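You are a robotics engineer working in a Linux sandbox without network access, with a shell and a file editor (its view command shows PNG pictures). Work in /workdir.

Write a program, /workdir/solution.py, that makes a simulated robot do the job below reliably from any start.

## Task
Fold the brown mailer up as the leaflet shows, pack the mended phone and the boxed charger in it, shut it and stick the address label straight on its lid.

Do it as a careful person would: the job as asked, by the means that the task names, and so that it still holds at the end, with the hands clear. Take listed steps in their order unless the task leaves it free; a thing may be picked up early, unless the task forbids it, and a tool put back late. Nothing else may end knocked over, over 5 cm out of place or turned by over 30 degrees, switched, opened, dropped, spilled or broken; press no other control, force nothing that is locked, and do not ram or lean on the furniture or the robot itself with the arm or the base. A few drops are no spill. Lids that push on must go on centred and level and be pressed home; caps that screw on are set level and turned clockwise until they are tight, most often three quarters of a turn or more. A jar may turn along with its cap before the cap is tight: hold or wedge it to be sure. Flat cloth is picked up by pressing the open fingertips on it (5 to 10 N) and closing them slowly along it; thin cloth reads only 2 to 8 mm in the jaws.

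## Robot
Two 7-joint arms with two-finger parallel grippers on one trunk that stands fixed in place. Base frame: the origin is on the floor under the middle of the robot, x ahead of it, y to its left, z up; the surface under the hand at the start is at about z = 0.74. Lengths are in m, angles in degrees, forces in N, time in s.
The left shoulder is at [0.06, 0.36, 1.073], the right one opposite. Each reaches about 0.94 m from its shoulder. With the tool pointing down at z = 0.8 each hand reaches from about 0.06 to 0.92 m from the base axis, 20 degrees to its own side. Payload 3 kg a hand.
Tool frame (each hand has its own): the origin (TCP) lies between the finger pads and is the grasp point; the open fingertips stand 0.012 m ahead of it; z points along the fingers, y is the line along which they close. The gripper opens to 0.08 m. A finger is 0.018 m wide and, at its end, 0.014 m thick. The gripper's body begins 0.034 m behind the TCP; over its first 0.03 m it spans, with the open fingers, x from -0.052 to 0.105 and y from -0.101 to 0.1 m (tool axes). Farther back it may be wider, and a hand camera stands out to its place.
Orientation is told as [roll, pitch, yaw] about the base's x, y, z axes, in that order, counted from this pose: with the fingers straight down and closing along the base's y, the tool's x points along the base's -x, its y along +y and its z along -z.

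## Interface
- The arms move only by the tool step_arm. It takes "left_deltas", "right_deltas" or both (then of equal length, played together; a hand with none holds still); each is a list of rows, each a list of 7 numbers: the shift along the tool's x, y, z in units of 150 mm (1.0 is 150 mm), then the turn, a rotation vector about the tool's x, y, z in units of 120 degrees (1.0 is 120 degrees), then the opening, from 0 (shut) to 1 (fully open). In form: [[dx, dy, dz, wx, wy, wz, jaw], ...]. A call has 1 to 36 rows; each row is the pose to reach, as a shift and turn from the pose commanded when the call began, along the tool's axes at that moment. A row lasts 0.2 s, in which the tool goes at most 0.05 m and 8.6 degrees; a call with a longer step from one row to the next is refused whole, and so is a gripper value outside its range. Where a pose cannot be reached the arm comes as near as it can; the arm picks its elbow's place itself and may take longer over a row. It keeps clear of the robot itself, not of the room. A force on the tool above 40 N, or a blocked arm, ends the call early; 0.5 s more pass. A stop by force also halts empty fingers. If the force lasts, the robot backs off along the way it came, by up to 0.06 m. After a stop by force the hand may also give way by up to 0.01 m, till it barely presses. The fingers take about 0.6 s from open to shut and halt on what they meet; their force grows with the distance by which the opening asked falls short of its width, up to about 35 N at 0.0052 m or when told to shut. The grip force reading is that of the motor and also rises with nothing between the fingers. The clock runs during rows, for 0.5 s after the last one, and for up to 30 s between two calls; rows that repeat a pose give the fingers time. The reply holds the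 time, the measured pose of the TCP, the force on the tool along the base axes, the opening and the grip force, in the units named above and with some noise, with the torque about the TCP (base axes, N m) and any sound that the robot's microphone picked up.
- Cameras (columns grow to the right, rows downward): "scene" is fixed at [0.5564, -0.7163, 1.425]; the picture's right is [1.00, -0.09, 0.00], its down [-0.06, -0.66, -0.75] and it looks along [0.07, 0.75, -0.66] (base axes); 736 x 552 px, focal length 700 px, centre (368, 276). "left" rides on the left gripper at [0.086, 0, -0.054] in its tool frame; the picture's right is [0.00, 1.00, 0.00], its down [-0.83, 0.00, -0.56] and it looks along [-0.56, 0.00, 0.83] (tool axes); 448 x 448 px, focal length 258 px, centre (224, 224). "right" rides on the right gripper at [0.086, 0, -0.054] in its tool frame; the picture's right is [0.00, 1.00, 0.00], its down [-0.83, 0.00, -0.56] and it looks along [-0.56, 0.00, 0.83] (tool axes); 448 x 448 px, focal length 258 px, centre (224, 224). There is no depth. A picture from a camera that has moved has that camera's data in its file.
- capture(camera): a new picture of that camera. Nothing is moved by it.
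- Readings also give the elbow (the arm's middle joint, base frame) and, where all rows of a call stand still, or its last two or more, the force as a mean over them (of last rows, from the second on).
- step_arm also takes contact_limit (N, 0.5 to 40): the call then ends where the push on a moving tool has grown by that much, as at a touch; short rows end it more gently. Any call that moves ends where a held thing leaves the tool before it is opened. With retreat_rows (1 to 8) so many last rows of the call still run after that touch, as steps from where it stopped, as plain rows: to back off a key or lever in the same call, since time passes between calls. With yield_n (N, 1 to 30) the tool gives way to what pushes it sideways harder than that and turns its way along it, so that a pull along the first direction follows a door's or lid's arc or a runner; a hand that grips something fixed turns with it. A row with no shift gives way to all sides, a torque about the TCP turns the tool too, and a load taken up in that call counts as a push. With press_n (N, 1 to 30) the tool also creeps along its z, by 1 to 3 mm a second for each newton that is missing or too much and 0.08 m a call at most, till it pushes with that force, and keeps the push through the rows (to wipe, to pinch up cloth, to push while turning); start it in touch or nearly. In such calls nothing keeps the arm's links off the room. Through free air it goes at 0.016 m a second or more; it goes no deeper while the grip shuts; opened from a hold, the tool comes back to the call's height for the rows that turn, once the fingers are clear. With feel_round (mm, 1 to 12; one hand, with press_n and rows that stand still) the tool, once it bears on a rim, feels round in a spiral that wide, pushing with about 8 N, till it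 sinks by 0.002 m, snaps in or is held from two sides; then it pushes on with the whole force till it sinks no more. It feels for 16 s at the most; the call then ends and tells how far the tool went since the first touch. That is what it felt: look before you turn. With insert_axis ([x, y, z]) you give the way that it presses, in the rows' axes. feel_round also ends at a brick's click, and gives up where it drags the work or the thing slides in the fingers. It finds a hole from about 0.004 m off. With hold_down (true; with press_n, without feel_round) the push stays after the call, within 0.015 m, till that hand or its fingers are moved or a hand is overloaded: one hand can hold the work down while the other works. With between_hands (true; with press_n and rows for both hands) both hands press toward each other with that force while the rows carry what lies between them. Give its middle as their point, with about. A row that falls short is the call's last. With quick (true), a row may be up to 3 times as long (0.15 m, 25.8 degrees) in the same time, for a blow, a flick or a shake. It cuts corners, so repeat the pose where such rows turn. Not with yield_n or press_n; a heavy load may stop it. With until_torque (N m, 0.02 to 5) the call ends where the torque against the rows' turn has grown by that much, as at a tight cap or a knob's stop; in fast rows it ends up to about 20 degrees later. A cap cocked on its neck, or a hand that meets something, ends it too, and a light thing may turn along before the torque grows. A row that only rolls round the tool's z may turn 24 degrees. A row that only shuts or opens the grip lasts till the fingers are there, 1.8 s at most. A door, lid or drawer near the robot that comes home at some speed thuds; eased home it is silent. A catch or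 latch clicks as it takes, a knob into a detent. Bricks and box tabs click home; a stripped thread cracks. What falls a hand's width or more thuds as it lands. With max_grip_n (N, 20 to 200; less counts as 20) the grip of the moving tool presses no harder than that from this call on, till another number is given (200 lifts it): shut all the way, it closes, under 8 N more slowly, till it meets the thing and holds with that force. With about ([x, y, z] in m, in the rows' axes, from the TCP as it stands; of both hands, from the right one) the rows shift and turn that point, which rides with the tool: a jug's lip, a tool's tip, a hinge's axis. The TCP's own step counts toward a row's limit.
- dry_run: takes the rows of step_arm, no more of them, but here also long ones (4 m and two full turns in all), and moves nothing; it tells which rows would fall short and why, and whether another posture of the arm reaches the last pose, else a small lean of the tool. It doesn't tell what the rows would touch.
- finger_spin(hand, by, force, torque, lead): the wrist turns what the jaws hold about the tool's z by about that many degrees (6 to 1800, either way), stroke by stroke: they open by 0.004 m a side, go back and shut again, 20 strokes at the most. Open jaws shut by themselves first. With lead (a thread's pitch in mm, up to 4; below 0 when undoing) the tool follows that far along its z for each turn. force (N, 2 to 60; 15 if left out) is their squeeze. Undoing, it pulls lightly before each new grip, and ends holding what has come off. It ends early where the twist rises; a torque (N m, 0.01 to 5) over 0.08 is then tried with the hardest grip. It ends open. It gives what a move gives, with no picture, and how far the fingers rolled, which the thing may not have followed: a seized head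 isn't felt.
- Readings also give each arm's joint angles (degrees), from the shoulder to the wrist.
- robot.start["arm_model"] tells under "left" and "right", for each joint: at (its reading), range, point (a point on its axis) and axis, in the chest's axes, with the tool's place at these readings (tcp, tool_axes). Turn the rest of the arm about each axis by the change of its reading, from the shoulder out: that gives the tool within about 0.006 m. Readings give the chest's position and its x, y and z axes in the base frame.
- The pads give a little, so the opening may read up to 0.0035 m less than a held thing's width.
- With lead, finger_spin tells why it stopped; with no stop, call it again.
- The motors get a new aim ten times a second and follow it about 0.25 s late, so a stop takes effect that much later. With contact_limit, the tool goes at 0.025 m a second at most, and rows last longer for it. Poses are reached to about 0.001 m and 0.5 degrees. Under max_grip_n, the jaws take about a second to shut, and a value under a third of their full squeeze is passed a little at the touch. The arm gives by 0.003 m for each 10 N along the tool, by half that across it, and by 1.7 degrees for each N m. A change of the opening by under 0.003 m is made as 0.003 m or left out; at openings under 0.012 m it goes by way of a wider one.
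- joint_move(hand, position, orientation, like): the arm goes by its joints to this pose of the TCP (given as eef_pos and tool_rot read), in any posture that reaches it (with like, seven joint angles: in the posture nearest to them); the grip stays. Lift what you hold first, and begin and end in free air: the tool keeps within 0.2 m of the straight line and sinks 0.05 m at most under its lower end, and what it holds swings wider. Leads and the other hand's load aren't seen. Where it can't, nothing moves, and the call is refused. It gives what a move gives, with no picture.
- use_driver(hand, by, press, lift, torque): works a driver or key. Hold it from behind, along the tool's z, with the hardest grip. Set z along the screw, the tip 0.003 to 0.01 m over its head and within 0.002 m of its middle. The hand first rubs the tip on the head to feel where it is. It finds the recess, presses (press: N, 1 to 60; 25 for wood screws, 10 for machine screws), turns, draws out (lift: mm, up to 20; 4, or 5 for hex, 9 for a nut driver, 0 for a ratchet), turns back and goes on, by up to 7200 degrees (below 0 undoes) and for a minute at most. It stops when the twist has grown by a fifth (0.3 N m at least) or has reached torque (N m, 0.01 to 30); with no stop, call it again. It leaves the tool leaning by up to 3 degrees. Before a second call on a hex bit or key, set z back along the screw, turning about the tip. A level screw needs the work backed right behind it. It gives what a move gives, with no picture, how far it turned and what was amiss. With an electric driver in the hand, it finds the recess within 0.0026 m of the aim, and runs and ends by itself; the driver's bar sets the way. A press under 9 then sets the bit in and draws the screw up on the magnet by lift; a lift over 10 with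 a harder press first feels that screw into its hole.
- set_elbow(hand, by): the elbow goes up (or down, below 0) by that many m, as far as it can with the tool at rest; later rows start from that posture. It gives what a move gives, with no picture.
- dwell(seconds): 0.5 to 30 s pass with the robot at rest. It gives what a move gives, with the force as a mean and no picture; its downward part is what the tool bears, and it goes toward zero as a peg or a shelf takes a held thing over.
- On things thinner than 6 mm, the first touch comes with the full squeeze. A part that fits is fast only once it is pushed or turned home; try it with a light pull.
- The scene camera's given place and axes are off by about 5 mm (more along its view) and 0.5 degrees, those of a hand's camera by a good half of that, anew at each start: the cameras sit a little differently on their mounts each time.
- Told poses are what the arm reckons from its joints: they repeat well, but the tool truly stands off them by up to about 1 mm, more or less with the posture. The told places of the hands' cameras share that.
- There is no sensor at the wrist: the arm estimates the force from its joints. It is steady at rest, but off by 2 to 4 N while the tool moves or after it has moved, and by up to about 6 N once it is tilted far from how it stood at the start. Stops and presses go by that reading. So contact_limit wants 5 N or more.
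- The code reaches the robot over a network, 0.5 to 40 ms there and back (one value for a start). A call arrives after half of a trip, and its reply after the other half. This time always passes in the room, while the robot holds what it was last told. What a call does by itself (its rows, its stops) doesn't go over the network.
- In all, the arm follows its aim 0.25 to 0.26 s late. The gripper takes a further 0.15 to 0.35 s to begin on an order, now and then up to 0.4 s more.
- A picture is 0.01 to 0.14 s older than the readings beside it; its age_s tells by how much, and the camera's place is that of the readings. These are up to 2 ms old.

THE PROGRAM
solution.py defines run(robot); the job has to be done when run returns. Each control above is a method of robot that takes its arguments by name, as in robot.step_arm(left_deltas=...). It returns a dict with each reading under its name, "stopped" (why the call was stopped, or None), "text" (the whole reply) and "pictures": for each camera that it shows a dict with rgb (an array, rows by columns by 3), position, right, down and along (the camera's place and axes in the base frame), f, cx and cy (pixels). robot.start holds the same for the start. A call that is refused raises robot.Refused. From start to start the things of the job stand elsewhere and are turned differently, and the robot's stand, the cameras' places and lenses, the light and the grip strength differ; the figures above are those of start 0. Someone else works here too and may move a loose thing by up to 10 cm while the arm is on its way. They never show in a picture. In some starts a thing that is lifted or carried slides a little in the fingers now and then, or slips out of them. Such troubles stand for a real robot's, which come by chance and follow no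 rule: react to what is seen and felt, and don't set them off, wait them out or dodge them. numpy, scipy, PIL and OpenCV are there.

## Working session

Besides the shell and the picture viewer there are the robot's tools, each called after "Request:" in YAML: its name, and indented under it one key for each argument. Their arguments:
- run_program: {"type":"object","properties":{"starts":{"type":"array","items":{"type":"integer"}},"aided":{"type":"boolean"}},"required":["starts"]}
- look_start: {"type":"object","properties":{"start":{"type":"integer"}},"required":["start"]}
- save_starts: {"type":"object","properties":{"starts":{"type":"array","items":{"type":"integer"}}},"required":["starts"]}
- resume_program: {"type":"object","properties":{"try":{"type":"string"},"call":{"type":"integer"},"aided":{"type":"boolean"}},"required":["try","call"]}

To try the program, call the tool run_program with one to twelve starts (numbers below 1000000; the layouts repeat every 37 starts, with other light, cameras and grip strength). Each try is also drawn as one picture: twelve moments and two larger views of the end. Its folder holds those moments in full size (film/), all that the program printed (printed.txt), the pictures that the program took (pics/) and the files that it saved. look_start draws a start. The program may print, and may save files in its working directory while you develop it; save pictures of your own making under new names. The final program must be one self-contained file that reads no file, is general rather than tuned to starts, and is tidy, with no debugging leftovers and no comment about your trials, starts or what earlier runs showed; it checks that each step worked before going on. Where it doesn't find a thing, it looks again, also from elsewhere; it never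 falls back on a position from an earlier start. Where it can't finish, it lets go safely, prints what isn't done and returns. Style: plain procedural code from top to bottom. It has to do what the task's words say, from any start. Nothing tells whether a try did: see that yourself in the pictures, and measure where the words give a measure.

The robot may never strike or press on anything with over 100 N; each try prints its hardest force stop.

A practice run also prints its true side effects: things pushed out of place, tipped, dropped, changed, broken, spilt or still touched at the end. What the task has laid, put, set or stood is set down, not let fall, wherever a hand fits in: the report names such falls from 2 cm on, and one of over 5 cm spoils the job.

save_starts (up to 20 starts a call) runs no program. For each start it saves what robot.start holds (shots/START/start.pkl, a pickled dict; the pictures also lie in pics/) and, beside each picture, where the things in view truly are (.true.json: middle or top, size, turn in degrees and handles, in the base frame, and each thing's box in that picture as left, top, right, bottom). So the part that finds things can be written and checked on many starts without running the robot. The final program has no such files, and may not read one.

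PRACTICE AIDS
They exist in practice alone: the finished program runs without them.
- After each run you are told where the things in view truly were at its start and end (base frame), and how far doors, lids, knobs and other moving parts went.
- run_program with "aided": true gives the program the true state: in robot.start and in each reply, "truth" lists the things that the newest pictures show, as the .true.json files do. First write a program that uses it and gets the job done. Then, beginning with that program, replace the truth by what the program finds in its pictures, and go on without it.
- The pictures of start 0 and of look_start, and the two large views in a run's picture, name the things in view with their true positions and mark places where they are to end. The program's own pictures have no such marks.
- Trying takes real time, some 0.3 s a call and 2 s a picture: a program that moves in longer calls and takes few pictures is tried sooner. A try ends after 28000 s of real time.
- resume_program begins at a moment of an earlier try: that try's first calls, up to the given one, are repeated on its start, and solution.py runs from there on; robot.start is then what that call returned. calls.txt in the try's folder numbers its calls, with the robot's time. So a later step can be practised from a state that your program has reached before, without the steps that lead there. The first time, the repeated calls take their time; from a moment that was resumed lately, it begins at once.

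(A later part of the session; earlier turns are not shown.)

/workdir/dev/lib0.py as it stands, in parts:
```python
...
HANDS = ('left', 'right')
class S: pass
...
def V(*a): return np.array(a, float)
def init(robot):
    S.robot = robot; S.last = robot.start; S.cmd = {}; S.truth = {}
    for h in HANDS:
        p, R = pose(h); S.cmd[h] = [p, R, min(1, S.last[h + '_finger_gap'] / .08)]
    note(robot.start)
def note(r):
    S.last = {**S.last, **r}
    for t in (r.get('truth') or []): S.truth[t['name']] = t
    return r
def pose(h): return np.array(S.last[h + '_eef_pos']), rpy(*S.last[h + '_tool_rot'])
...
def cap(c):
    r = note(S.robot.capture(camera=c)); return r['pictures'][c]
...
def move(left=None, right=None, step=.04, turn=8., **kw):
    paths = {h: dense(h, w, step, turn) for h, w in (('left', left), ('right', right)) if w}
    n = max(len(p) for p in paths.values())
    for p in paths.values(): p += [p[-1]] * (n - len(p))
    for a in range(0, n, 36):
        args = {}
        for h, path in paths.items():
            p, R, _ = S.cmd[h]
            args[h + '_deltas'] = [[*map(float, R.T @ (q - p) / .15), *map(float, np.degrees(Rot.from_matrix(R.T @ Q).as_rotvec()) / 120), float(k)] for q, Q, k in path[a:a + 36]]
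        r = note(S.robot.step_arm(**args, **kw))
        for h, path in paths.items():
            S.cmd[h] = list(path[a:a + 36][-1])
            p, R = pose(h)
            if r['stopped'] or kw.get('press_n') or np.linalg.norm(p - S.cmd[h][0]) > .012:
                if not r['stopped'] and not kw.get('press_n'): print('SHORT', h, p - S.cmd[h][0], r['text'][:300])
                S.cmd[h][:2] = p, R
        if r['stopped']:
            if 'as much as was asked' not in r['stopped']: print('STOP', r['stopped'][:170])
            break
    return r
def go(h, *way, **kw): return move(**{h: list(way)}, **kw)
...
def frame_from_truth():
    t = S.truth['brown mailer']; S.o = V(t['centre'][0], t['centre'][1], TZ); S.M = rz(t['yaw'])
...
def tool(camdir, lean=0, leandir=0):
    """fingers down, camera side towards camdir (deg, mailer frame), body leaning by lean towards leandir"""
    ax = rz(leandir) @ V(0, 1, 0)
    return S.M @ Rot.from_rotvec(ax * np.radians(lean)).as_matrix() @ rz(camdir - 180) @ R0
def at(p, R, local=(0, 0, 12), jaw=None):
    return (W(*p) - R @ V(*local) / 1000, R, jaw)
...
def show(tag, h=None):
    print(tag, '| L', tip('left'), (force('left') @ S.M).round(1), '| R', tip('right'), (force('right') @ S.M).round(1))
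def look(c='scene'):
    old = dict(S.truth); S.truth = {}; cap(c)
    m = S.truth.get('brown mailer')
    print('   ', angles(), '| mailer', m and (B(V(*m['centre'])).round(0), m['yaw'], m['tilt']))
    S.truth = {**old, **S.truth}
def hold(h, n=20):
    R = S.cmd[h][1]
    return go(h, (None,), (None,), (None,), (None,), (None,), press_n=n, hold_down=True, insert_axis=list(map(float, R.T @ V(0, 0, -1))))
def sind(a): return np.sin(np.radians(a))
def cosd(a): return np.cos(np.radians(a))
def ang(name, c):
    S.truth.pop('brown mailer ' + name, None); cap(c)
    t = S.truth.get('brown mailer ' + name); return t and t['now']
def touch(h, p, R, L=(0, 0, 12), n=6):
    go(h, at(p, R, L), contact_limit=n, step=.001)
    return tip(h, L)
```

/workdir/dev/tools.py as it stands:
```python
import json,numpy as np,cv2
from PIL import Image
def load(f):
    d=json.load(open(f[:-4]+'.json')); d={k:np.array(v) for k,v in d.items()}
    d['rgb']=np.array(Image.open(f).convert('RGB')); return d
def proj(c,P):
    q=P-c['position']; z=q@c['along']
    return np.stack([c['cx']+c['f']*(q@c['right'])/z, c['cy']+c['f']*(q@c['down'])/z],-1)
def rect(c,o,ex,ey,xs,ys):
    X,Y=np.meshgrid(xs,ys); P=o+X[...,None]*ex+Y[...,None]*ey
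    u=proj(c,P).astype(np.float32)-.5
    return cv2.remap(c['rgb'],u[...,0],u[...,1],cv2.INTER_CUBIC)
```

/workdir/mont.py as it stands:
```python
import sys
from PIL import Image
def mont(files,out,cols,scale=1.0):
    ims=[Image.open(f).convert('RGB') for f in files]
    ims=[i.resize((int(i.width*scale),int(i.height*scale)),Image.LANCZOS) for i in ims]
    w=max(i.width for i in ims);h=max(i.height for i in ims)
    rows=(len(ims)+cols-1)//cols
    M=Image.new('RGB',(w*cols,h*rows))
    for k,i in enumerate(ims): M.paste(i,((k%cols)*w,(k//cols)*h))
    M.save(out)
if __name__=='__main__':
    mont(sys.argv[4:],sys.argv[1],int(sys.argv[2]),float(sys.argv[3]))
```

```bash
cd /workdir; python3 - <<'E'
s=open('dev/lib0.py').read()
s=s.replace("r['text'][:300])","extra(r))")
s+='''
def extra(r):
    return [l for l in r['text'].split('\\n') if not any(k in l for k in ('clock:', '_eef_pos', '_tool_rot', '_wrist_force', '_ft_torque', '_finger_', '_joint angles', '_elbow', 'chest ', 'joints allow'))]
'''
open('dev/lib0.py','w').write(s)
E
cat > dev/e2.py <<'E'
def run(robot):
    init(robot); frame_from_truth()
    RL = tool(180, 15, 180); RR = tool(0, 10, 0)
    move(left=[at((-60, 0, 100), RL, jaw=.8)], right=[at((60, -135, 120), RR, jaw=0)])
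    go('left', at((-60, 0, 10), RL, (9, 0, 12)))
    touch('left', (-60, 0, -5), RL, (9, 0, 12), n=8)
    hold('left', 22); show('hold')
    L = (9, 13, 12) if (RR[:, 1] @ S.M[:, 1]) > 0 else (9, -13, 12)
    go('right', at((60, -116, 6), RR, L))
    z = touch('right', (60, -116, -5), RR, L)[2] + .4; show('table')
    for y in (-109, -107, -105):
        go('right', at((60, y, z), RR, L), step=.003); show(f'in {y}')
    look('right')
    for a in (5, 10, 15, 20, 30, 45, 60):
        rr = 53.5 - a / 20
        go('right', at((60, -51.5 - rr * cosd(a), z + rr * sind(a)), RR, L), step=.003); show(f'arc {a} {ang("front wall", "right")}')
    go('right', at((60, -125, 50), RR, L), step=.01)
    for i in range(3):
        print(ang("front wall", "right")); robot.dwell(seconds=3)
E
cat dev/lib0.py dev/e2.py > solution.py
```

```text
(no output)
```

Request:
run_program:
  starts: [2]
  aided: true

```text
start 2: the program ran to its end; ended at 35 s after 31 calls; force stops 0; side effects: parcel is still touched; picture: runs/012_start2/film.png
truly, at the start (base frame, m): brown mailer middle [0.515, -0.114, 0.741], turned -87.0 degrees; mended phone middle [0.464, 0.164, 0.748], turned -140.0 degrees; brown mailer inside top [0.519, -0.114, 0.743], turned -87.0 degrees; boxed charger middle [0.675, 0.098, 0.749], turned -34.0 degrees; address label middle [0.684, -0.37, 0.815], turned -94.0 degrees; brown mailer right inner wall middle [0.524, -0.298, 0.741], turned to -0.0 degrees (shut 90.0, open 0.0); brown mailer right wall top middle [0.522, -0.266, 0.741], turned to -0.0 degrees (shut 90.0, open 0.0); brown mailer right outer wall middle [0.521, -0.234, 0.741], turned to -0.0 degrees (shut 90.0, open 0.0); label feeder middle [0.729, -0.374, 0.777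], turned -94.0 degrees; brown mailer right back ear middle [0.599, -0.22, 0.741], turned to 0.0 degrees (shut 90.0, open 0.0); keypad middle [0.615, 0.37, 0.756], turned -90.0 degrees; brown mailer right front ear middle [0.441, -0.228, 0.741], turned to -0.0 degrees (shut 90.0, open 0.0); brown mailer right lid wing middle [0.68, -0.207, 0.741], turned to 0.0 degrees (shut 90.0, open 0.0); brown mailer left lid wing middle [0.67, -0.006, 0.741], turned to 0.0 degrees (shut 90.0, open 0.0); brown mailer left inner wall middle [0.507, 0.07, 0.741], turned to -0.0 degrees (shut 90.0, open 0.0); brown mailer left back ear middle [0.589, -0.001, 0.741], turned to 0.0 degrees (shut 90.0, open 0.0)
truly, at the end (base frame, m): brown mailer middle [0.519, -0.114, 0.741], turned -86.0 degrees; mended phone middle [0.464, 0.164, 0.748], turned -140.0 degrees; brown mailer inside top [0.523, -0.114, 0.743], turned -86.0 degrees; boxed charger middle [0.675, 0.098, 0.749], turned -34.0 degrees; brown mailer left outer wall middle [0.511, 0.005, 0.742], turned to 0.1 degrees (shut 90.0, open 0.0); brown mailer front wall middle [0.439, -0.12, 0.744], turned to 4.9 degrees (shut 90.0, open 0.0); brown mailer left front ear middle [0.433, -0.01, 0.744], turned to 0.0 degrees (shut 90.0, open 0.0); brown mailer left back ear middle [0.591, 0.0, 0.742], turned to 0.0 degrees (shut 90.0, open 0.0); brown mailer back wall middle [0.6, -0.109, 0.742], turned to 0.0 degrees (shut 90.0, open 0.0); brown mailer left wall top middle [0.509, 0.038, 0.742], turned to -0.0 degrees (shut 90.0, open 0.0); brown mailer right front ear middle [0.447, -0.229, 0.744], turned to 0.0 degrees (shut 90.0, open 0.0); brown mailer left inner wall middle [0.507, 0.069, 0.742], turned to -0.0 degrees (shut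 90.0, open 0.0); brown mailer left lid wing middle [0.672, -0.004, 0.741], turned to 0.0 degrees (shut 90.0, open 0.0); brown mailer lid middle [0.678, -0.104, 0.742], turned to -0.0 degrees (shut 90.0, open 0.0); brown mailer right outer wall middle [0.527, -0.234, 0.742], turned to 0.0 degrees (shut 90.0, open 0.0); brown mailer right lid wing middle [0.685, -0.204, 0.742], turned to -0.0 degrees (shut 90.0, open 0.0)
truly, parts that move: brown mailer right inner wall turns from 90 (shut) to 0 (open) degrees: -0 at the start, -0 to -0 on the way, -0 at the end; brown mailer right wall top turns from 90 (shut) to 0 (open) degrees: -0 at the start, -0 to -0 on the way, -0 at the end; brown mailer right outer wall turns from 90 (shut) to 0 (open) degrees: -0 at the start, -0 to -0 on the way, 0 at the end; brown mailer right back ear turns from 90 (shut) to 0 (open) degrees: 0 at the start, 0 to 0 on the way, 0 at the end; brown mailer right front ear turns from 90 (shut) to 0 (open) degrees: -0 at the start, -0 to -0 on the way, 0 at the end; brown mailer right lid wing turns from 90 (shut) to 0 (open) degrees: 0 at the start, 0 to 0 on the way, -0 at the end; brown mailer left lid wing turns from 90 (shut) to 0 (open) degrees: 0 at the start, 0 to 0 on the way, 0 at the end; brown mailer left inner wall turns from 90 (shut) to 0 (open) degrees: -0 at the start, -0 to -0 on the way, -0 at the end
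hold | L [-51.1   0.3   5.3] [-8.9 -7.2 21.9] | R [  60.  -135.4  120.4] [ 0.8 -0.   0. ]
table | L [-50.8   0.4   5.3] [-8.3 -6.7 21.4] | R [  51.  -129.2    2. ] [-0.9  0.6 -0.7]
in -109 | L [-50.8   0.5   5.3] [-8.2 -6.5 21.4] | R [  51.6 -121.9    2.6] [ 0.3 -2.4 -0.4]
in -107 | L [-50.6   0.7   5. ] [-7.5 -5.8 21.1] | R [  51.7 -121.3    2.6] [ 1.5 -5.6 -0.2]
in -105 | L [-50.7   1.3   5. ] [-7.1 -4.4 20.6] | R [  52.3 -119.7    2.2] [ 3.8 -8.9  1. ]
    bwa=0 fwa=0 lbea=0 lfea=0 liwa=-0 llwi=0 lowa=0 lwto=-0 rfea=0 rowa=0 rwto=-0 | mailer (array([0., 2., 1.]), -87.0, 0)
arc 5 3.1 | L [-50.6   1.8   5. ] [-6.8 -3.9 22.2] | R [  52.4 -118.9    5.5] [ 3.7 -6.4 -2.6]
arc 10 7.8 | L [-50.6   1.8   5. ] [-6.9 -3.6 22.1] | R [  52.3 -118.2   10.2] [ 3.6 -6.7 -3.8]
arc 15 11.3 | L [-50.5   2.1   5.3] [-7.  -3.9 23.9] | R [  51.9 -117.5   14.2] [ 1.5 -6.8 -3.8]
arc 20 15.3 | L [-50.4   2.6   5.3] [-5.9 -2.4 21.9] | R [  52.3 -115.4   18.6] [ 1.9 -6.5 -5.1]
arc 30 23.0 | L [-50.3   2.7   5.3] [-5.4 -1.9 21.6] | R [  52.2 -111.9   26.6] [ 2.4 -7.  -3.9]
arc 45 4.9 | L [-50.3   2.9   5.3] [-5.3 -1.6 21.8] | R [ 50.9 -99.9  38.3] [-0.3 -0.7 -1.5]
arc 60 4.9 | L [-50.2   2.8   5.3] [-5.  -1.6 21.8] | R [ 51.3 -89.2  46.7] [-0.6 -0.4 -1.7]
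4.9
4.9
4.9
```

```bash
cd /workdir
cat > dev/e2.py <<'E'
def run(robot):
    init(robot); frame_from_truth()
    RL = tool(180, 22, 180); RR = tool(0, 0, 0)
    move(left=[at((-65, 15, 100), RL, jaw=.6)], right=[at((60, -135, 120), RR, jaw=0)])
    RL = tool(-90, 20, 90)
    go('left', at((-75, 15, 100), RL, jaw=1))
    go('left', at((-75, 10, 10), RL, (-9, 0, 12)))
    touch('left', (-75, 10, -5), RL, (-9, 0, 12), n=8)
    hold('left', 22); show('hold')
    RR = tool(0, 15, 0)
    L = (9, 13, 12) if (RR[:, 1] @ S.M[:, 1]) > 0 else (9, -13, 12)
    X = 75
    go('right', at((X, -116, 6), RR, L))
    z = touch('right', (X, -116, -5), RR, L)[2] + .4; show('table')
    go('right', at((X, -105, z), RR, L), step=.003)
    go('right', *[at((X, -51.5 - (53.5 - a / 20) * cosd(a), z + (53.5 - a / 20) * sind(a)), RR, L) for a in range(4, 33, 4)]); show(f'arc {ang("front wall", "right")}')
    go('right', at((X, -125, 30), RR, L), at((X, -120, z + .5), RR, L), step=.01); print(ang("front wall", "right"))
    go('right', at((X, -106, z + .5), RR, L), step=.003); show('in')
    go('right', *[at((X, -51.5 - (54 - a / 8) * cosd(a), z + (54 - a / 8) * sind(a)), RR, L) for a in range(4, 41, 4)]); show(f'arc {ang("front wall", "right")}')
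    for A in (50, 70, 90, 105, 120, 135):
        pts = [at((X, -53 - 46 * cosd(a), 1.5 + 46 * sind(a) - (12 if a < 90 else 0) * sind(a)), RR, L) for a in range(40, A + 1, 5)]
        go('right', *pts); show(f'to {A}: {ang("front wall", "right")}')
        go('right', *pts[::-1], at((X, -110, 25), RR, L)); show(f'   rest {ang("front wall", "right")}')
    look()
E
cat dev/lib0.py dev/e2.py > solution.py
```

```text
(no output)
```

Request:
run_program:
  starts: [2]
  aided: true

```text
start 2: the program ran to its end; ended at 61 s after 40 calls; force stops 0; side effects: parcel is still touched; parcel left side is still touched; picture: runs/013_start2/film.png
truly, at the start (base frame, m): brown mailer middle [0.515, -0.114, 0.741], turned -87.0 degrees; mended phone middle [0.464, 0.164, 0.748], turned -140.0 degrees; brown mailer inside top [0.519, -0.114, 0.743], turned -87.0 degrees; boxed charger middle [0.675, 0.098, 0.749], turned -34.0 degrees; address label middle [0.684, -0.37, 0.815], turned -94.0 degrees; brown mailer right inner wall middle [0.524, -0.298, 0.741], turned to -0.0 degrees (shut 90.0, open 0.0); brown mailer right wall top middle [0.522, -0.266, 0.741], turned to -0.0 degrees (shut 90.0, open 0.0); brown mailer right outer wall middle [0.521, -0.234, 0.741], turned to -0.0 degrees (shut 90.0, open 0.0); label feeder middle [0.729, -0.374, 0.777], turned -94.0 degrees; brown mailer right back ear middle [0.599, -0.22, 0.741], turned to 0.0 degrees (shut 90.0, open 0.0); keypad middle [0.615, 0.37, 0.756], turned -90.0 degrees; brown mailer right front ear middle [0.441, -0.228, 0.741], turned to -0.0 degrees (shut 90.0, open 0.0); brown mailer right lid wing middle [0.68, -0.207, 0.741], turned to 0.0 degrees (shut 90.0,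 open 0.0); brown mailer left lid wing middle [0.67, -0.006, 0.741], turned to 0.0 degrees (shut 90.0, open 0.0); brown mailer left inner wall middle [0.507, 0.07, 0.741], turned to -0.0 degrees (shut 90.0, open 0.0); brown mailer left back ear middle [0.589, -0.001, 0.741], turned to 0.0 degrees (shut 90.0, open 0.0)
truly, at the end (base frame, m): brown mailer middle [0.519, -0.115, 0.741], turned -87.0 degrees; mended phone middle [0.464, 0.164, 0.748], turned -140.0 degrees; brown mailer inside top [0.523, -0.115, 0.743], turned -87.0 degrees; boxed charger middle [0.675, 0.098, 0.749], turned -34.0 degrees; brown mailer left outer wall middle [0.512, 0.005, 0.741], turned to -0.0 degrees (shut 90.0, open 0.0); brown mailer right front ear middle [0.447, -0.23, 0.742], turned to 0.0 degrees (shut 90.0, open 0.0); brown mailer left wall top middle [0.51, 0.037, 0.741], turned to 0.3 degrees (shut 90.0, open 0.0); brown mailer left back ear middle [0.592, -0.001, 0.742], turned to 0.0 degrees (shut 90.0, open 0.0); brown mailer front wall middle [0.439, -0.12, 0.742], turned to 0.0 degrees (shut 90.0, open 0.0); brown mailer left front ear middle [0.434, -0.01, 0.742], turned to 0.0 degrees (shut 90.0, open 0.0); brown mailer back wall middle [0.6, -0.11, 0.741], turned to 0.0 degrees (shut 90.0, open 0.0); brown mailer left inner wall middle [0.508, 0.068, 0.742], turned to -0.0 degrees (shut 90.0, open 0.0); brown mailer right outer wall middle [0.527, -0.235, 0.741], turned to 0.0 degrees (shut 90.0, open 0.0); brown mailer left lid wing middle [0.673, -0.005, 0.742], turned to 0.0 degrees (shut 90.0, open 0.0); brown mailer right wall top middle [0.529, -0.267, 0.742], turned to -0.0 degrees (shut 90.0, open 0.0); brown mailer lid middle [0.678, -0.105, 0.742],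 turned to -0.0 degrees (shut 90.0, open 0.0)
truly, parts that move: brown mailer right inner wall turns from 90 (shut) to 0 (open) degrees: -0 at the start, -0 to -0 on the way, -0 at the end; brown mailer right wall top turns from 90 (shut) to 0 (open) degrees: -0 at the start, -0 to -0 on the way, -0 at the end; brown mailer right outer wall turns from 90 (shut) to 0 (open) degrees: -0 at the start, -0 to -0 on the way, 0 at the end; brown mailer right back ear turns from 90 (shut) to 0 (open) degrees: 0 at the start, 0 to 0 on the way, 0 at the end; brown mailer right front ear turns from 90 (shut) to 0 (open) degrees: -0 at the start, -0 to -0 on the way, 0 at the end; brown mailer right lid wing turns from 90 (shut) to 0 (open) degrees: 0 at the start, 0 to 0 on the way, 0 at the end; brown mailer left lid wing turns from 90 (shut) to 0 (open) degrees: 0 at the start, 0 to 0 on the way, 0 at the end; brown mailer left inner wall turns from 90 (shut) to 0 (open) degrees: -0 at the start, -0 to -0 on the way, -0 at the end
hold | L [-74.    1.9   5.9] [-6.1 -9.1 21.1] | R [  59.6 -135.5  120.8] [-0.6  0.   0.4]
table | L [-73.9   1.8   5.9] [-5.7 -8.8 20.9] | R [  65.8 -130.4    2.9] [ 0.7 -0.5  0.8]
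arc 0.0 | L [-73.1   4.2   5.8] [-4.8 -7.8 23. ] | R [  66.3 -107.8   30.6] [-0.  -0.6 -2.6]
0.0
in | L [-73.    4.2   5.8] [-5.  -5.7 22.6] | R [  66.4 -118.4    3.7] [ 0.  -1.9 -0.7]
arc 0.0 | L [-73.    4.2   5.8] [-5.6 -6.1 23.1] | R [  66.6 -101.2   34.6] [ 1.2 -0.2 -2.5]
to 50: 0.0 | L [-73.    4.3   5.8] [-5.  -5.7 22.6] | R [ 65.9 -95.   29.6] [ 0.8 -0.6 -1.1]
   rest 0.0 | L [-73.    4.3   5.8] [-5.7 -5.5 22.3] | R [  66.4 -121.9   26.9] [-0.3  2.  -1.5]
to 70: 0.0 | L [-73.    4.3   5.8] [-5.3 -5.9 23. ] | R [ 66.4 -81.3  35.4] [-0.6 -1.7 -0.8]
   rest 0.0 | L [-73.    4.2   5.8] [-4.8 -5.3 21.1] | R [  67.  -122.2   27. ] [-0.5  1.8 -0.7]
to 90: 0.0 | L [-72.9   4.3   5.8] [-4.9 -5.3 21.9] | R [ 66.1 -65.5  49.7] [ 0.   0.2 -1.3]
   rest 0.0 | L [-72.9   4.3   5.8] [-5.1 -5.6 22.7] | R [  67.2 -122.    27.1] [-0.8  2.2 -0.9]
to 105: 0.0 | L [-72.9   4.4   5.8] [-4.7 -5.5 22.2] | R [ 66.9 -53.1  47.7] [ 1.5 -0.8 -0.1]
   rest 0.0 | L [-72.9   4.4   5.8] [-4.5 -5.1 21.7] | R [  66.9 -122.4   26.9] [-0.8  1.  -1.6]
to 120: 0.0 | L [-72.9   4.4   5.8] [-4.8 -5.8 22.9] | R [ 66.3 -41.9  43.4] [-0.1 -0.9 -0.5]
   rest 0.0 | L [-72.8   4.4   5.8] [-4.7 -5.5 22.1] | R [  66.3 -122.4   27.2] [-1.   1.7 -0.8]
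to 135: 0.0 | L [-72.8   4.4   5.8] [-4.4 -5.4 22. ] | R [ 66.2 -32.9  35.9] [-0.8  0.3  0.4]
   rest 0.0 | L [-72.8   4.5   5.8] [-4.1 -4.4 21.3] | R [  66.3 -122.1   27.1] [ 0.3  1.8 -1.1]
    bwa=0 fwa=0 lbea=0 lfea=0 liwa=-0 llwi=0 lowa=-0 lwto=0 li=-0 rfea=0 rowa=0 rwto=-0 | mailer (array([1., 4., 1.]), -87.0, 0)
```

```bash
cd /workdir; cat > dev/e2.py <<'E'
def run(robot):
    init(robot); frame_from_truth()
    RL = tool(180, 18, 180); RR = tool(0, 0, 0)
    move(left=[at((-70, 5, 100), RL, jaw=1)], right=[at((60, -135, 120), RR, jaw=0)])
    go('left', at((-65, 0, 10), RL, (9, 0, 12)))
    touch('left', (-65, 0, -5), RL, (9, 0, 12), n=8)
    hold('left', 27); show('hold')
    L = (0, 13, 12) if (RR[:, 1] @ S.M[:, 1]) > 0 else (0, -13, 12)
    X = 65
    go('right', at((X, -116, 6), RR, L))
    z = touch('right', (X, -116, -5), RR, L)[2] + .3; show('table')
    go('right', at((X, -105, z), RR, L), step=.003); show('in')
    arc = [at((X, -51.5 - (53.5 - a / 8) * cosd(a), z + (53.5 - a / 8) * sind(a)), RR, L) for a in range(5, 31, 5)]
    go('right', *arc); show(f'arc {ang("front wall", "right")}')
    go('right', *[at((X, -51.5 - 55 * cosd(a), z + 53 * sind(a)), RR, L) for a in range(25, 4, -5)], at((X, -116, z + 3), RR, L), at((X, -116, z + .5), RR, L), step=.01); print(ang("front wall", "right"))
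    go('right', at((X, -103, z + .5), RR, L), step=.003); show('in')
    go('right', *[at((X, -49.5 - (53.5 - a / 6) * cosd(a), z + (53.5 - a / 6) * sind(a)), RR, L) for a in range(4, 41, 4)]); show(f'arc {ang("front wall", "right")}')
    for A in (50, 70, 90, 105, 120, 135):
        pts = [at((X, -51.5 - 44 * cosd(a), 1.5 + 44 * sind(a) - max(0, min(12, (90 - a) / 2))), RR, L) for a in range(40, A + 1, 5)]
        go('right', *pts); show(f'to {A}: {ang("front wall", "right")}')
        go('right', *pts[::-1], at((X, -112, 15), RR, L)); print(f'   rest {ang("front wall", "right")}')
E
cat dev/lib0.py dev/e2.py > solution.py
```

```text
(no output)
```

Request:
run_program:
  starts: [2]
  aided: true

```text
start 2: the program ran to its end; ended at 58 s after 38 calls; force stops 0; side effects: parcel is still touched; parcel front is still touched; parcel back is still touched; picture: runs/014_start2/film.png
truly, at the start (base frame, m): brown mailer middle [0.515, -0.114, 0.741], turned -87.0 degrees; mended phone middle [0.464, 0.164, 0.748], turned -140.0 degrees; brown mailer inside top [0.519, -0.114, 0.743], turned -87.0 degrees; boxed charger middle [0.675, 0.098, 0.749], turned -34.0 degrees; address label middle [0.684, -0.37, 0.815], turned -94.0 degrees; brown mailer right inner wall middle [0.524, -0.298, 0.741], turned to -0.0 degrees (shut 90.0, open 0.0); brown mailer right wall top middle [0.522, -0.266, 0.741], turned to -0.0 degrees (shut 90.0, open 0.0); brown mailer right outer wall middle [0.521, -0.234, 0.741], turned to -0.0 degrees (shut 90.0, open 0.0); label feeder middle [0.729, -0.374, 0.777], turned -94.0 degrees; brown mailer right back ear middle [0.599, -0.22, 0.741], turned to 0.0 degrees (shut 90.0, open 0.0); keypad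 middle [0.615, 0.37, 0.756], turned -90.0 degrees; brown mailer right front ear middle [0.441, -0.228, 0.741], turned to -0.0 degrees (shut 90.0, open 0.0); brown mailer right lid wing middle [0.68, -0.207, 0.741], turned to 0.0 degrees (shut 90.0, open 0.0); brown mailer left lid wing middle [0.67, -0.006, 0.741], turned to 0.0 degrees (shut 90.0, open 0.0); brown mailer left inner wall middle [0.507, 0.07, 0.741], turned to -0.0 degrees (shut 90.0, open 0.0); brown mailer left back ear middle [0.589, -0.001, 0.741], turned to 0.0 degrees (shut 90.0, open 0.0)
truly, at the end (base frame, m): brown mailer middle [0.525, -0.112, 0.741], turned -83.0 degrees; mended phone middle [0.464, 0.164, 0.748], turned -140.0 degrees; boxed charger middle [0.675, 0.098, 0.749], turned -34.0 degrees; brown mailer left outer wall middle [0.51, 0.007, 0.742], turned to 0.2 degrees (shut 90.0, open 0.0); brown mailer right front ear middle [0.46, -0.231, 0.747], turned to 0.0 degrees (shut 90.0, open 0.0); brown mailer front wall middle [0.446, -0.122, 0.748], turned to 12.2 degrees (shut 90.0, open 0.0); brown mailer left front ear middle [0.434, -0.013, 0.747], turned to 0.0 degrees (shut 90.0, open 0.0); brown mailer left wall top middle [0.506, 0.039, 0.742], turned to -0.0 degrees (shut 90.0, open 0.0); brown mailer left back ear middle [0.59, 0.006, 0.742], turned to 0.0 degrees (shut 90.0, open 0.0); brown mailer back wall middle [0.605, -0.103, 0.742], turned to 0.0 degrees (shut 90.0, open 0.0); brown mailer left inner wall middle [0.503, 0.07, 0.742], turned to -0.0 degrees (shut 90.0, open 0.0); brown mailer left lid wing middle [0.671, 0.007, 0.742], turned to 0.0 degrees (shut 90.0, open 0.0); brown mailer lid middle [0.683, -0.093, 0.742], turned to -0.0 degrees (shut 90.0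, open 0.0); brown mailer right lid wing middle [0.695, -0.193, 0.742], turned to 0.0 degrees (shut 90.0, open 0.0); brown mailer tuck flap middle [0.758, -0.084, 0.742], turned to 0.0 degrees (shut 90.0, open 0.0); label feeder middle [0.729, -0.374, 0.777], turned -94.0 degrees
truly, parts that move: brown mailer right inner wall turns from 90 (shut) to 0 (open) degrees: -0 at the start, -0 to -0 on the way, -0 at the end; brown mailer right wall top turns from 90 (shut) to 0 (open) degrees: -0 at the start, -0 to -0 on the way, -0 at the end; brown mailer right outer wall turns from 90 (shut) to 0 (open) degrees: -0 at the start, -0 to -0 on the way, 0 at the end; brown mailer right back ear turns from 90 (shut) to 0 (open) degrees: 0 at the start, 0 to 0 on the way, 0 at the end; brown mailer right front ear turns from 90 (shut) to 0 (open) degrees: -0 at the start, -0 to -0 on the way, 0 at the end; brown mailer right lid wing turns from 90 (shut) to 0 (open) degrees: 0 at the start, 0 to 0 on the way, 0 at the end; brown mailer left lid wing turns from 90 (shut) to 0 (open) degrees: 0 at the start, 0 to 0 on the way, 0 at the end; brown mailer left inner wall turns from 90 (shut) to 0 (open) degrees: -0 at the start, -0 to -0 on the way, -0 at the end
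hold | L [-56.7   0.5   5.8] [-7.6 -7.7 28.3] | R [  59.5 -135.6  120.5] [-0.2 -0.2 -0.2]
table | L [-56.6   0.6   5.8] [-6.8 -7.1 26.1] | R [  64.8 -129.7    0.6] [-1.2  0.8 -0.3]
in | L [-56.3   1.1   5.4] [-8.3 -8.1 28.5] | R [  66.2 -120.3    0.7] [ 0.6 -7.1  0.3]
arc 22.9 | L [-55.8   3.2   5.6] [-4.  -1.2 25. ] | R [  67.7 -111.1   23.9] [ 3.2 -9.3 -3.6]
4.8
in | L [-55.7   3.2   5.6] [-3.8 -1.6 25.4] | R [  65.5 -116.4    1.1] [-1.3 -4.7 -1.9]
arc 35.9 | L [-55.5   3.6   5.4] [-3.2 -0.5 26.6] | R [  66.5 -102.    30.5] [  2.6 -13.6  -0.2]
to 50: 26.5 | L [-55.6   5.6   5.9] [-1.9  2.7 24.9] | R [ 67.7 -98.1  22.1] [  6.3 -15.2   1. ]
   rest 12.4
to 70: 12.4 | L [-55.4   5.5   5.8] [-1.4  1.5 27.4] | R [ 65.5 -79.1  32.9] [-0.4 -1.1 -2.9]
   rest 12.3
to 90: 12.3 | L [-55.3   5.3   5.8] [-2.2  1.2 27.8] | R [ 65.2 -64.2  45.6] [-0.9 -1.3 -1.5]
   rest 12.3
to 105: 12.2 | L [-55.2   5.2   5.8] [-1.6  0.8 28. ] | R [ 65.7 -52.8  43.7] [-0.6 -2.1 -0.8]
   rest 12.2
to 120: 12.2 | L [-55.1   5.    5.8] [-1.5  1.  27.7] | R [ 64.9 -42.   39.6] [-1.3 -0.4 -0.9]
   rest 12.2
to 135: 12.2 | L [-54.8   4.9   5.7] [-1.5  0.5 28. ] | R [ 65.4 -32.8  32.3] [ 0.2 -2.2 -0.5]
   rest 12.2
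```

```bash
cd /workdir; sed -n 14,22p runs/014_start2/calls.txt; python3 - <<'E'
s=open('dev/lib0.py').read()
s=s.replace("""    for h in HANDS:
        p, R = pose(h); S.cmd""","""    if 'left_eef_pos' not in S.last: note(robot.dwell(seconds=.5))
    for h in HANDS:
        p, R = pose(h); S.cmd""")
open('dev/lib0.py','w').write(s)
E
cat > dev/e4.py <<'E'
def run(robot):
    init(robot); cap('right'); frame_from_truth()
    RR = tool(0, 0, 0)
    L = (0, 13, 12) if (RR[:, 1] @ S.M[:, 1]) > 0 else (0, -13, 12)
    X = 65
    go('right', at((X, -116, 2), RR, L), step=.01)
    rest = ang("front wall", "right"); print(rest)
    for A in (60, 90, 105, 120, 135, 150):
        drop = min(10, 58 * sind(rest))
        def pt(a):
            r = 58 - 3 * max(0, min(1, (75 - a) / 30))
            if a <= 90: return (X, -51.5 - r * cosd(a) - 1.5 * sind(a), 1.5 + r * sind(a) - drop)
            r = 58 - drop
            return (X, -51.5 - r * cosd(a) - 1.5 * sind(a), 1.5 + r * sind(a) - 1.5 * cosd(a))
        aa = np.linspace(rest, A, 12)
        p0 = V(*pt(rest)) - V(0, 8, 0)
        go('right', at(p0, RR, L), step=.01)
        go('right', *[at(pt(a), RR, L) for a in aa]); show(f'to {A}: {ang("front wall", "right")}')
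        if A == 105:
            robot.dwell(seconds=20); note(robot.dwell(seconds=1)); show('dwelt')
        go('right', *[at(V(*pt(a)) - V(0, 3, 0) * (A - a) / 20, RR, L) for a in aa[::-1]], at(p0, RR, L))
        rest = ang("front wall", "right"); print('   rest', rest)
    robot.dwell(seconds=30); print(ang("front wall", "right"))
E
cat dev/lib0.py dev/e4.py > solution.py
```

```text
14 21.1 s capture
15 22.2 s step_arm
16 22.2 s capture
17 23.5 s step_arm
18 23.5 s capture
19 25.4 s step_arm
20 25.5 s capture
21 27.6 s step_arm
22 27.6 s capture
```

Request:
resume_program:
  try: "014_start2"
  call: 17
  aided: true

```text
start 2: the program ran to its end; ended at 118 s after 37 calls; force stops 0; side effects: parcel is still touched; parcel front is still touched; picture: runs/015_start2/film.png
truly, at the start (base frame, m): brown mailer middle [0.515, -0.114, 0.741], turned -87.0 degrees; mended phone middle [0.464, 0.164, 0.748], turned -140.0 degrees; brown mailer inside top [0.519, -0.114, 0.743], turned -87.0 degrees; boxed charger middle [0.675, 0.098, 0.749], turned -34.0 degrees; address label middle [0.684, -0.37, 0.815], turned -94.0 degrees; brown mailer right inner wall middle [0.524, -0.298, 0.741], turned to -0.0 degrees (shut 90.0, open 0.0); brown mailer right wall top middle [0.522, -0.266, 0.741], turned to -0.0 degrees (shut 90.0, open 0.0); brown mailer right outer wall middle [0.521, -0.234, 0.741], turned to -0.0 degrees (shut 90.0, open 0.0); label feeder middle [0.729, -0.374, 0.777], turned -94.0 degrees; brown mailer right back ear middle [0.599, -0.22, 0.741], turned to 0.0 degrees (shut 90.0, open 0.0); keypad middle [0.615, 0.37, 0.756], turned -90.0 degrees; brown mailer right front ear middle [0.441, -0.228, 0.741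], turned to -0.0 degrees (shut 90.0, open 0.0); brown mailer right lid wing middle [0.68, -0.207, 0.741], turned to 0.0 degrees (shut 90.0, open 0.0); brown mailer left lid wing middle [0.67, -0.006, 0.741], turned to 0.0 degrees (shut 90.0, open 0.0); brown mailer left inner wall middle [0.507, 0.07, 0.741], turned to -0.0 degrees (shut 90.0, open 0.0); brown mailer left back ear middle [0.589, -0.001, 0.741], turned to 0.0 degrees (shut 90.0, open 0.0)
truly, at the end (base frame, m): brown mailer middle [0.531, -0.108, 0.741], turned -77.0 degrees; mended phone middle [0.464, 0.164, 0.748], turned -140.0 degrees; boxed charger middle [0.673, 0.109, 0.749], turned -37.0 degrees; brown mailer left outer wall middle [0.504, 0.008, 0.742], turned to 0.6 degrees (shut 90.0, open 0.0); brown mailer front wall middle [0.455, -0.126, 0.753], turned to 22.6 degrees (shut 90.0, open 0.0); brown mailer right front ear middle [0.482, -0.233, 0.752], turned to 0.0 degrees (shut 90.0, open 0.0); brown mailer left front ear middle [0.431, -0.019, 0.752], turned to -0.7 degrees (shut 90.0, open 0.0); brown mailer left wall top middle [0.496, 0.04, 0.742], turned to 0.2 degrees (shut 90.0, open 0.0); brown mailer left back ear middle [0.583, 0.017, 0.742], turned to 1.2 degrees (shut 90.0, open 0.0); brown mailer back wall middle [0.61, -0.09, 0.742], turned to 0.0 degrees (shut 90.0, open 0.0); brown mailer left inner wall middle [0.489, 0.07, 0.743], turned to -0.0 degrees (shut 90.0, open 0.0); brown mailer left lid wing middle [0.664, 0.026, 0.742], turned to 1.3 degrees (shut 90.0, open 0.0); brown mailer lid middle [0.687, -0.072, 0.742], turned to -0.1 degrees (shut 90.0, open 0.0); brown mailer right lid wing middle [0.71, -0.17, 0.742], turned to 0.0 degrees (shut 90.0, open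 0.0); brown mailer tuck flap middle [0.76, -0.055, 0.742], turned to 0.0 degrees (shut 90.0, open 0.0); label feeder middle [0.729, -0.374, 0.777], turned -94.0 degrees
truly, parts that move: brown mailer right inner wall turns from 90 (shut) to 0 (open) degrees: -0 at the start, -0 to -0 on the way, -0 at the end; brown mailer right wall top turns from 90 (shut) to 0 (open) degrees: -0 at the start, -0 to -0 on the way, -0 at the end; brown mailer right outer wall turns from 90 (shut) to 0 (open) degrees: -0 at the start, -0 to 0.4 on the way, 0.3 at the end; brown mailer right back ear turns from 90 (shut) to 0 (open) degrees: 0 at the start, 0 to 0 on the way, 0 at the end; brown mailer right front ear turns from 90 (shut) to 0 (open) degrees: -0 at the start, -0 to -0 on the way, 0 at the end; brown mailer right lid wing turns from 90 (shut) to 0 (open) degrees: 0 at the start, 0 to 0 on the way, 0 at the end; brown mailer left lid wing turns from 90 (shut) to 0 (open) degrees: 0 at the start, 0 to 1.4 on the way, 1.3 at the end; brown mailer left inner wall turns from 90 (shut) to 0 (open) degrees: -0 at the start, -0 to -0 on the way, -0 at the end
12.3
to 60: 49.2 | L [-54.2  -1.2   5.8] [-0.5  3.7 27.4] | R [ 66.4 -99.6  36.2] [  2.1 -12.1  -5.8]
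   rest 19.9
to 90: 54.5 | L [-56.    4.3   7.6] [-2.2 14.1 28.2] | R [ 68.4 -73.4  45.4] [  8.4 -18.3  -2.8]
   rest 23.1
to 105: 22.9 | L [-54.9  -0.1   5.4] [-2.4  5.8 26.9] | R [ 65.4 -54.2  47.6] [-0.4 -1.7 -1.3]
dwelt | L [-54.7  -1.2   5.5] [-2.   3.8 27. ] | R [ 65.4 -54.4  47.6] [-0.5 -1.8 -1.3]
   rest 22.8
to 120: 22.8 | L [-54.6  -1.4   5.5] [-2.1  3.2 27.1] | R [ 64.7 -42.6  42.7] [-0.  -1.2 -0.3]
   rest 22.7
to 135: 22.7 | L [-54.5  -1.6   5.5] [-2.   2.7 27.4] | R [ 65.7 -32.6  35.7] [-0.2 -1.2 -0.8]
   rest 22.7
to 150: 22.7 | L [-54.2  -1.9   5.6] [-2.1  2.3 27.3] | R [ 64.7 -24.7  26.1] [-0.5 -1.9 -0.4]
   rest 22.7
22.6
```

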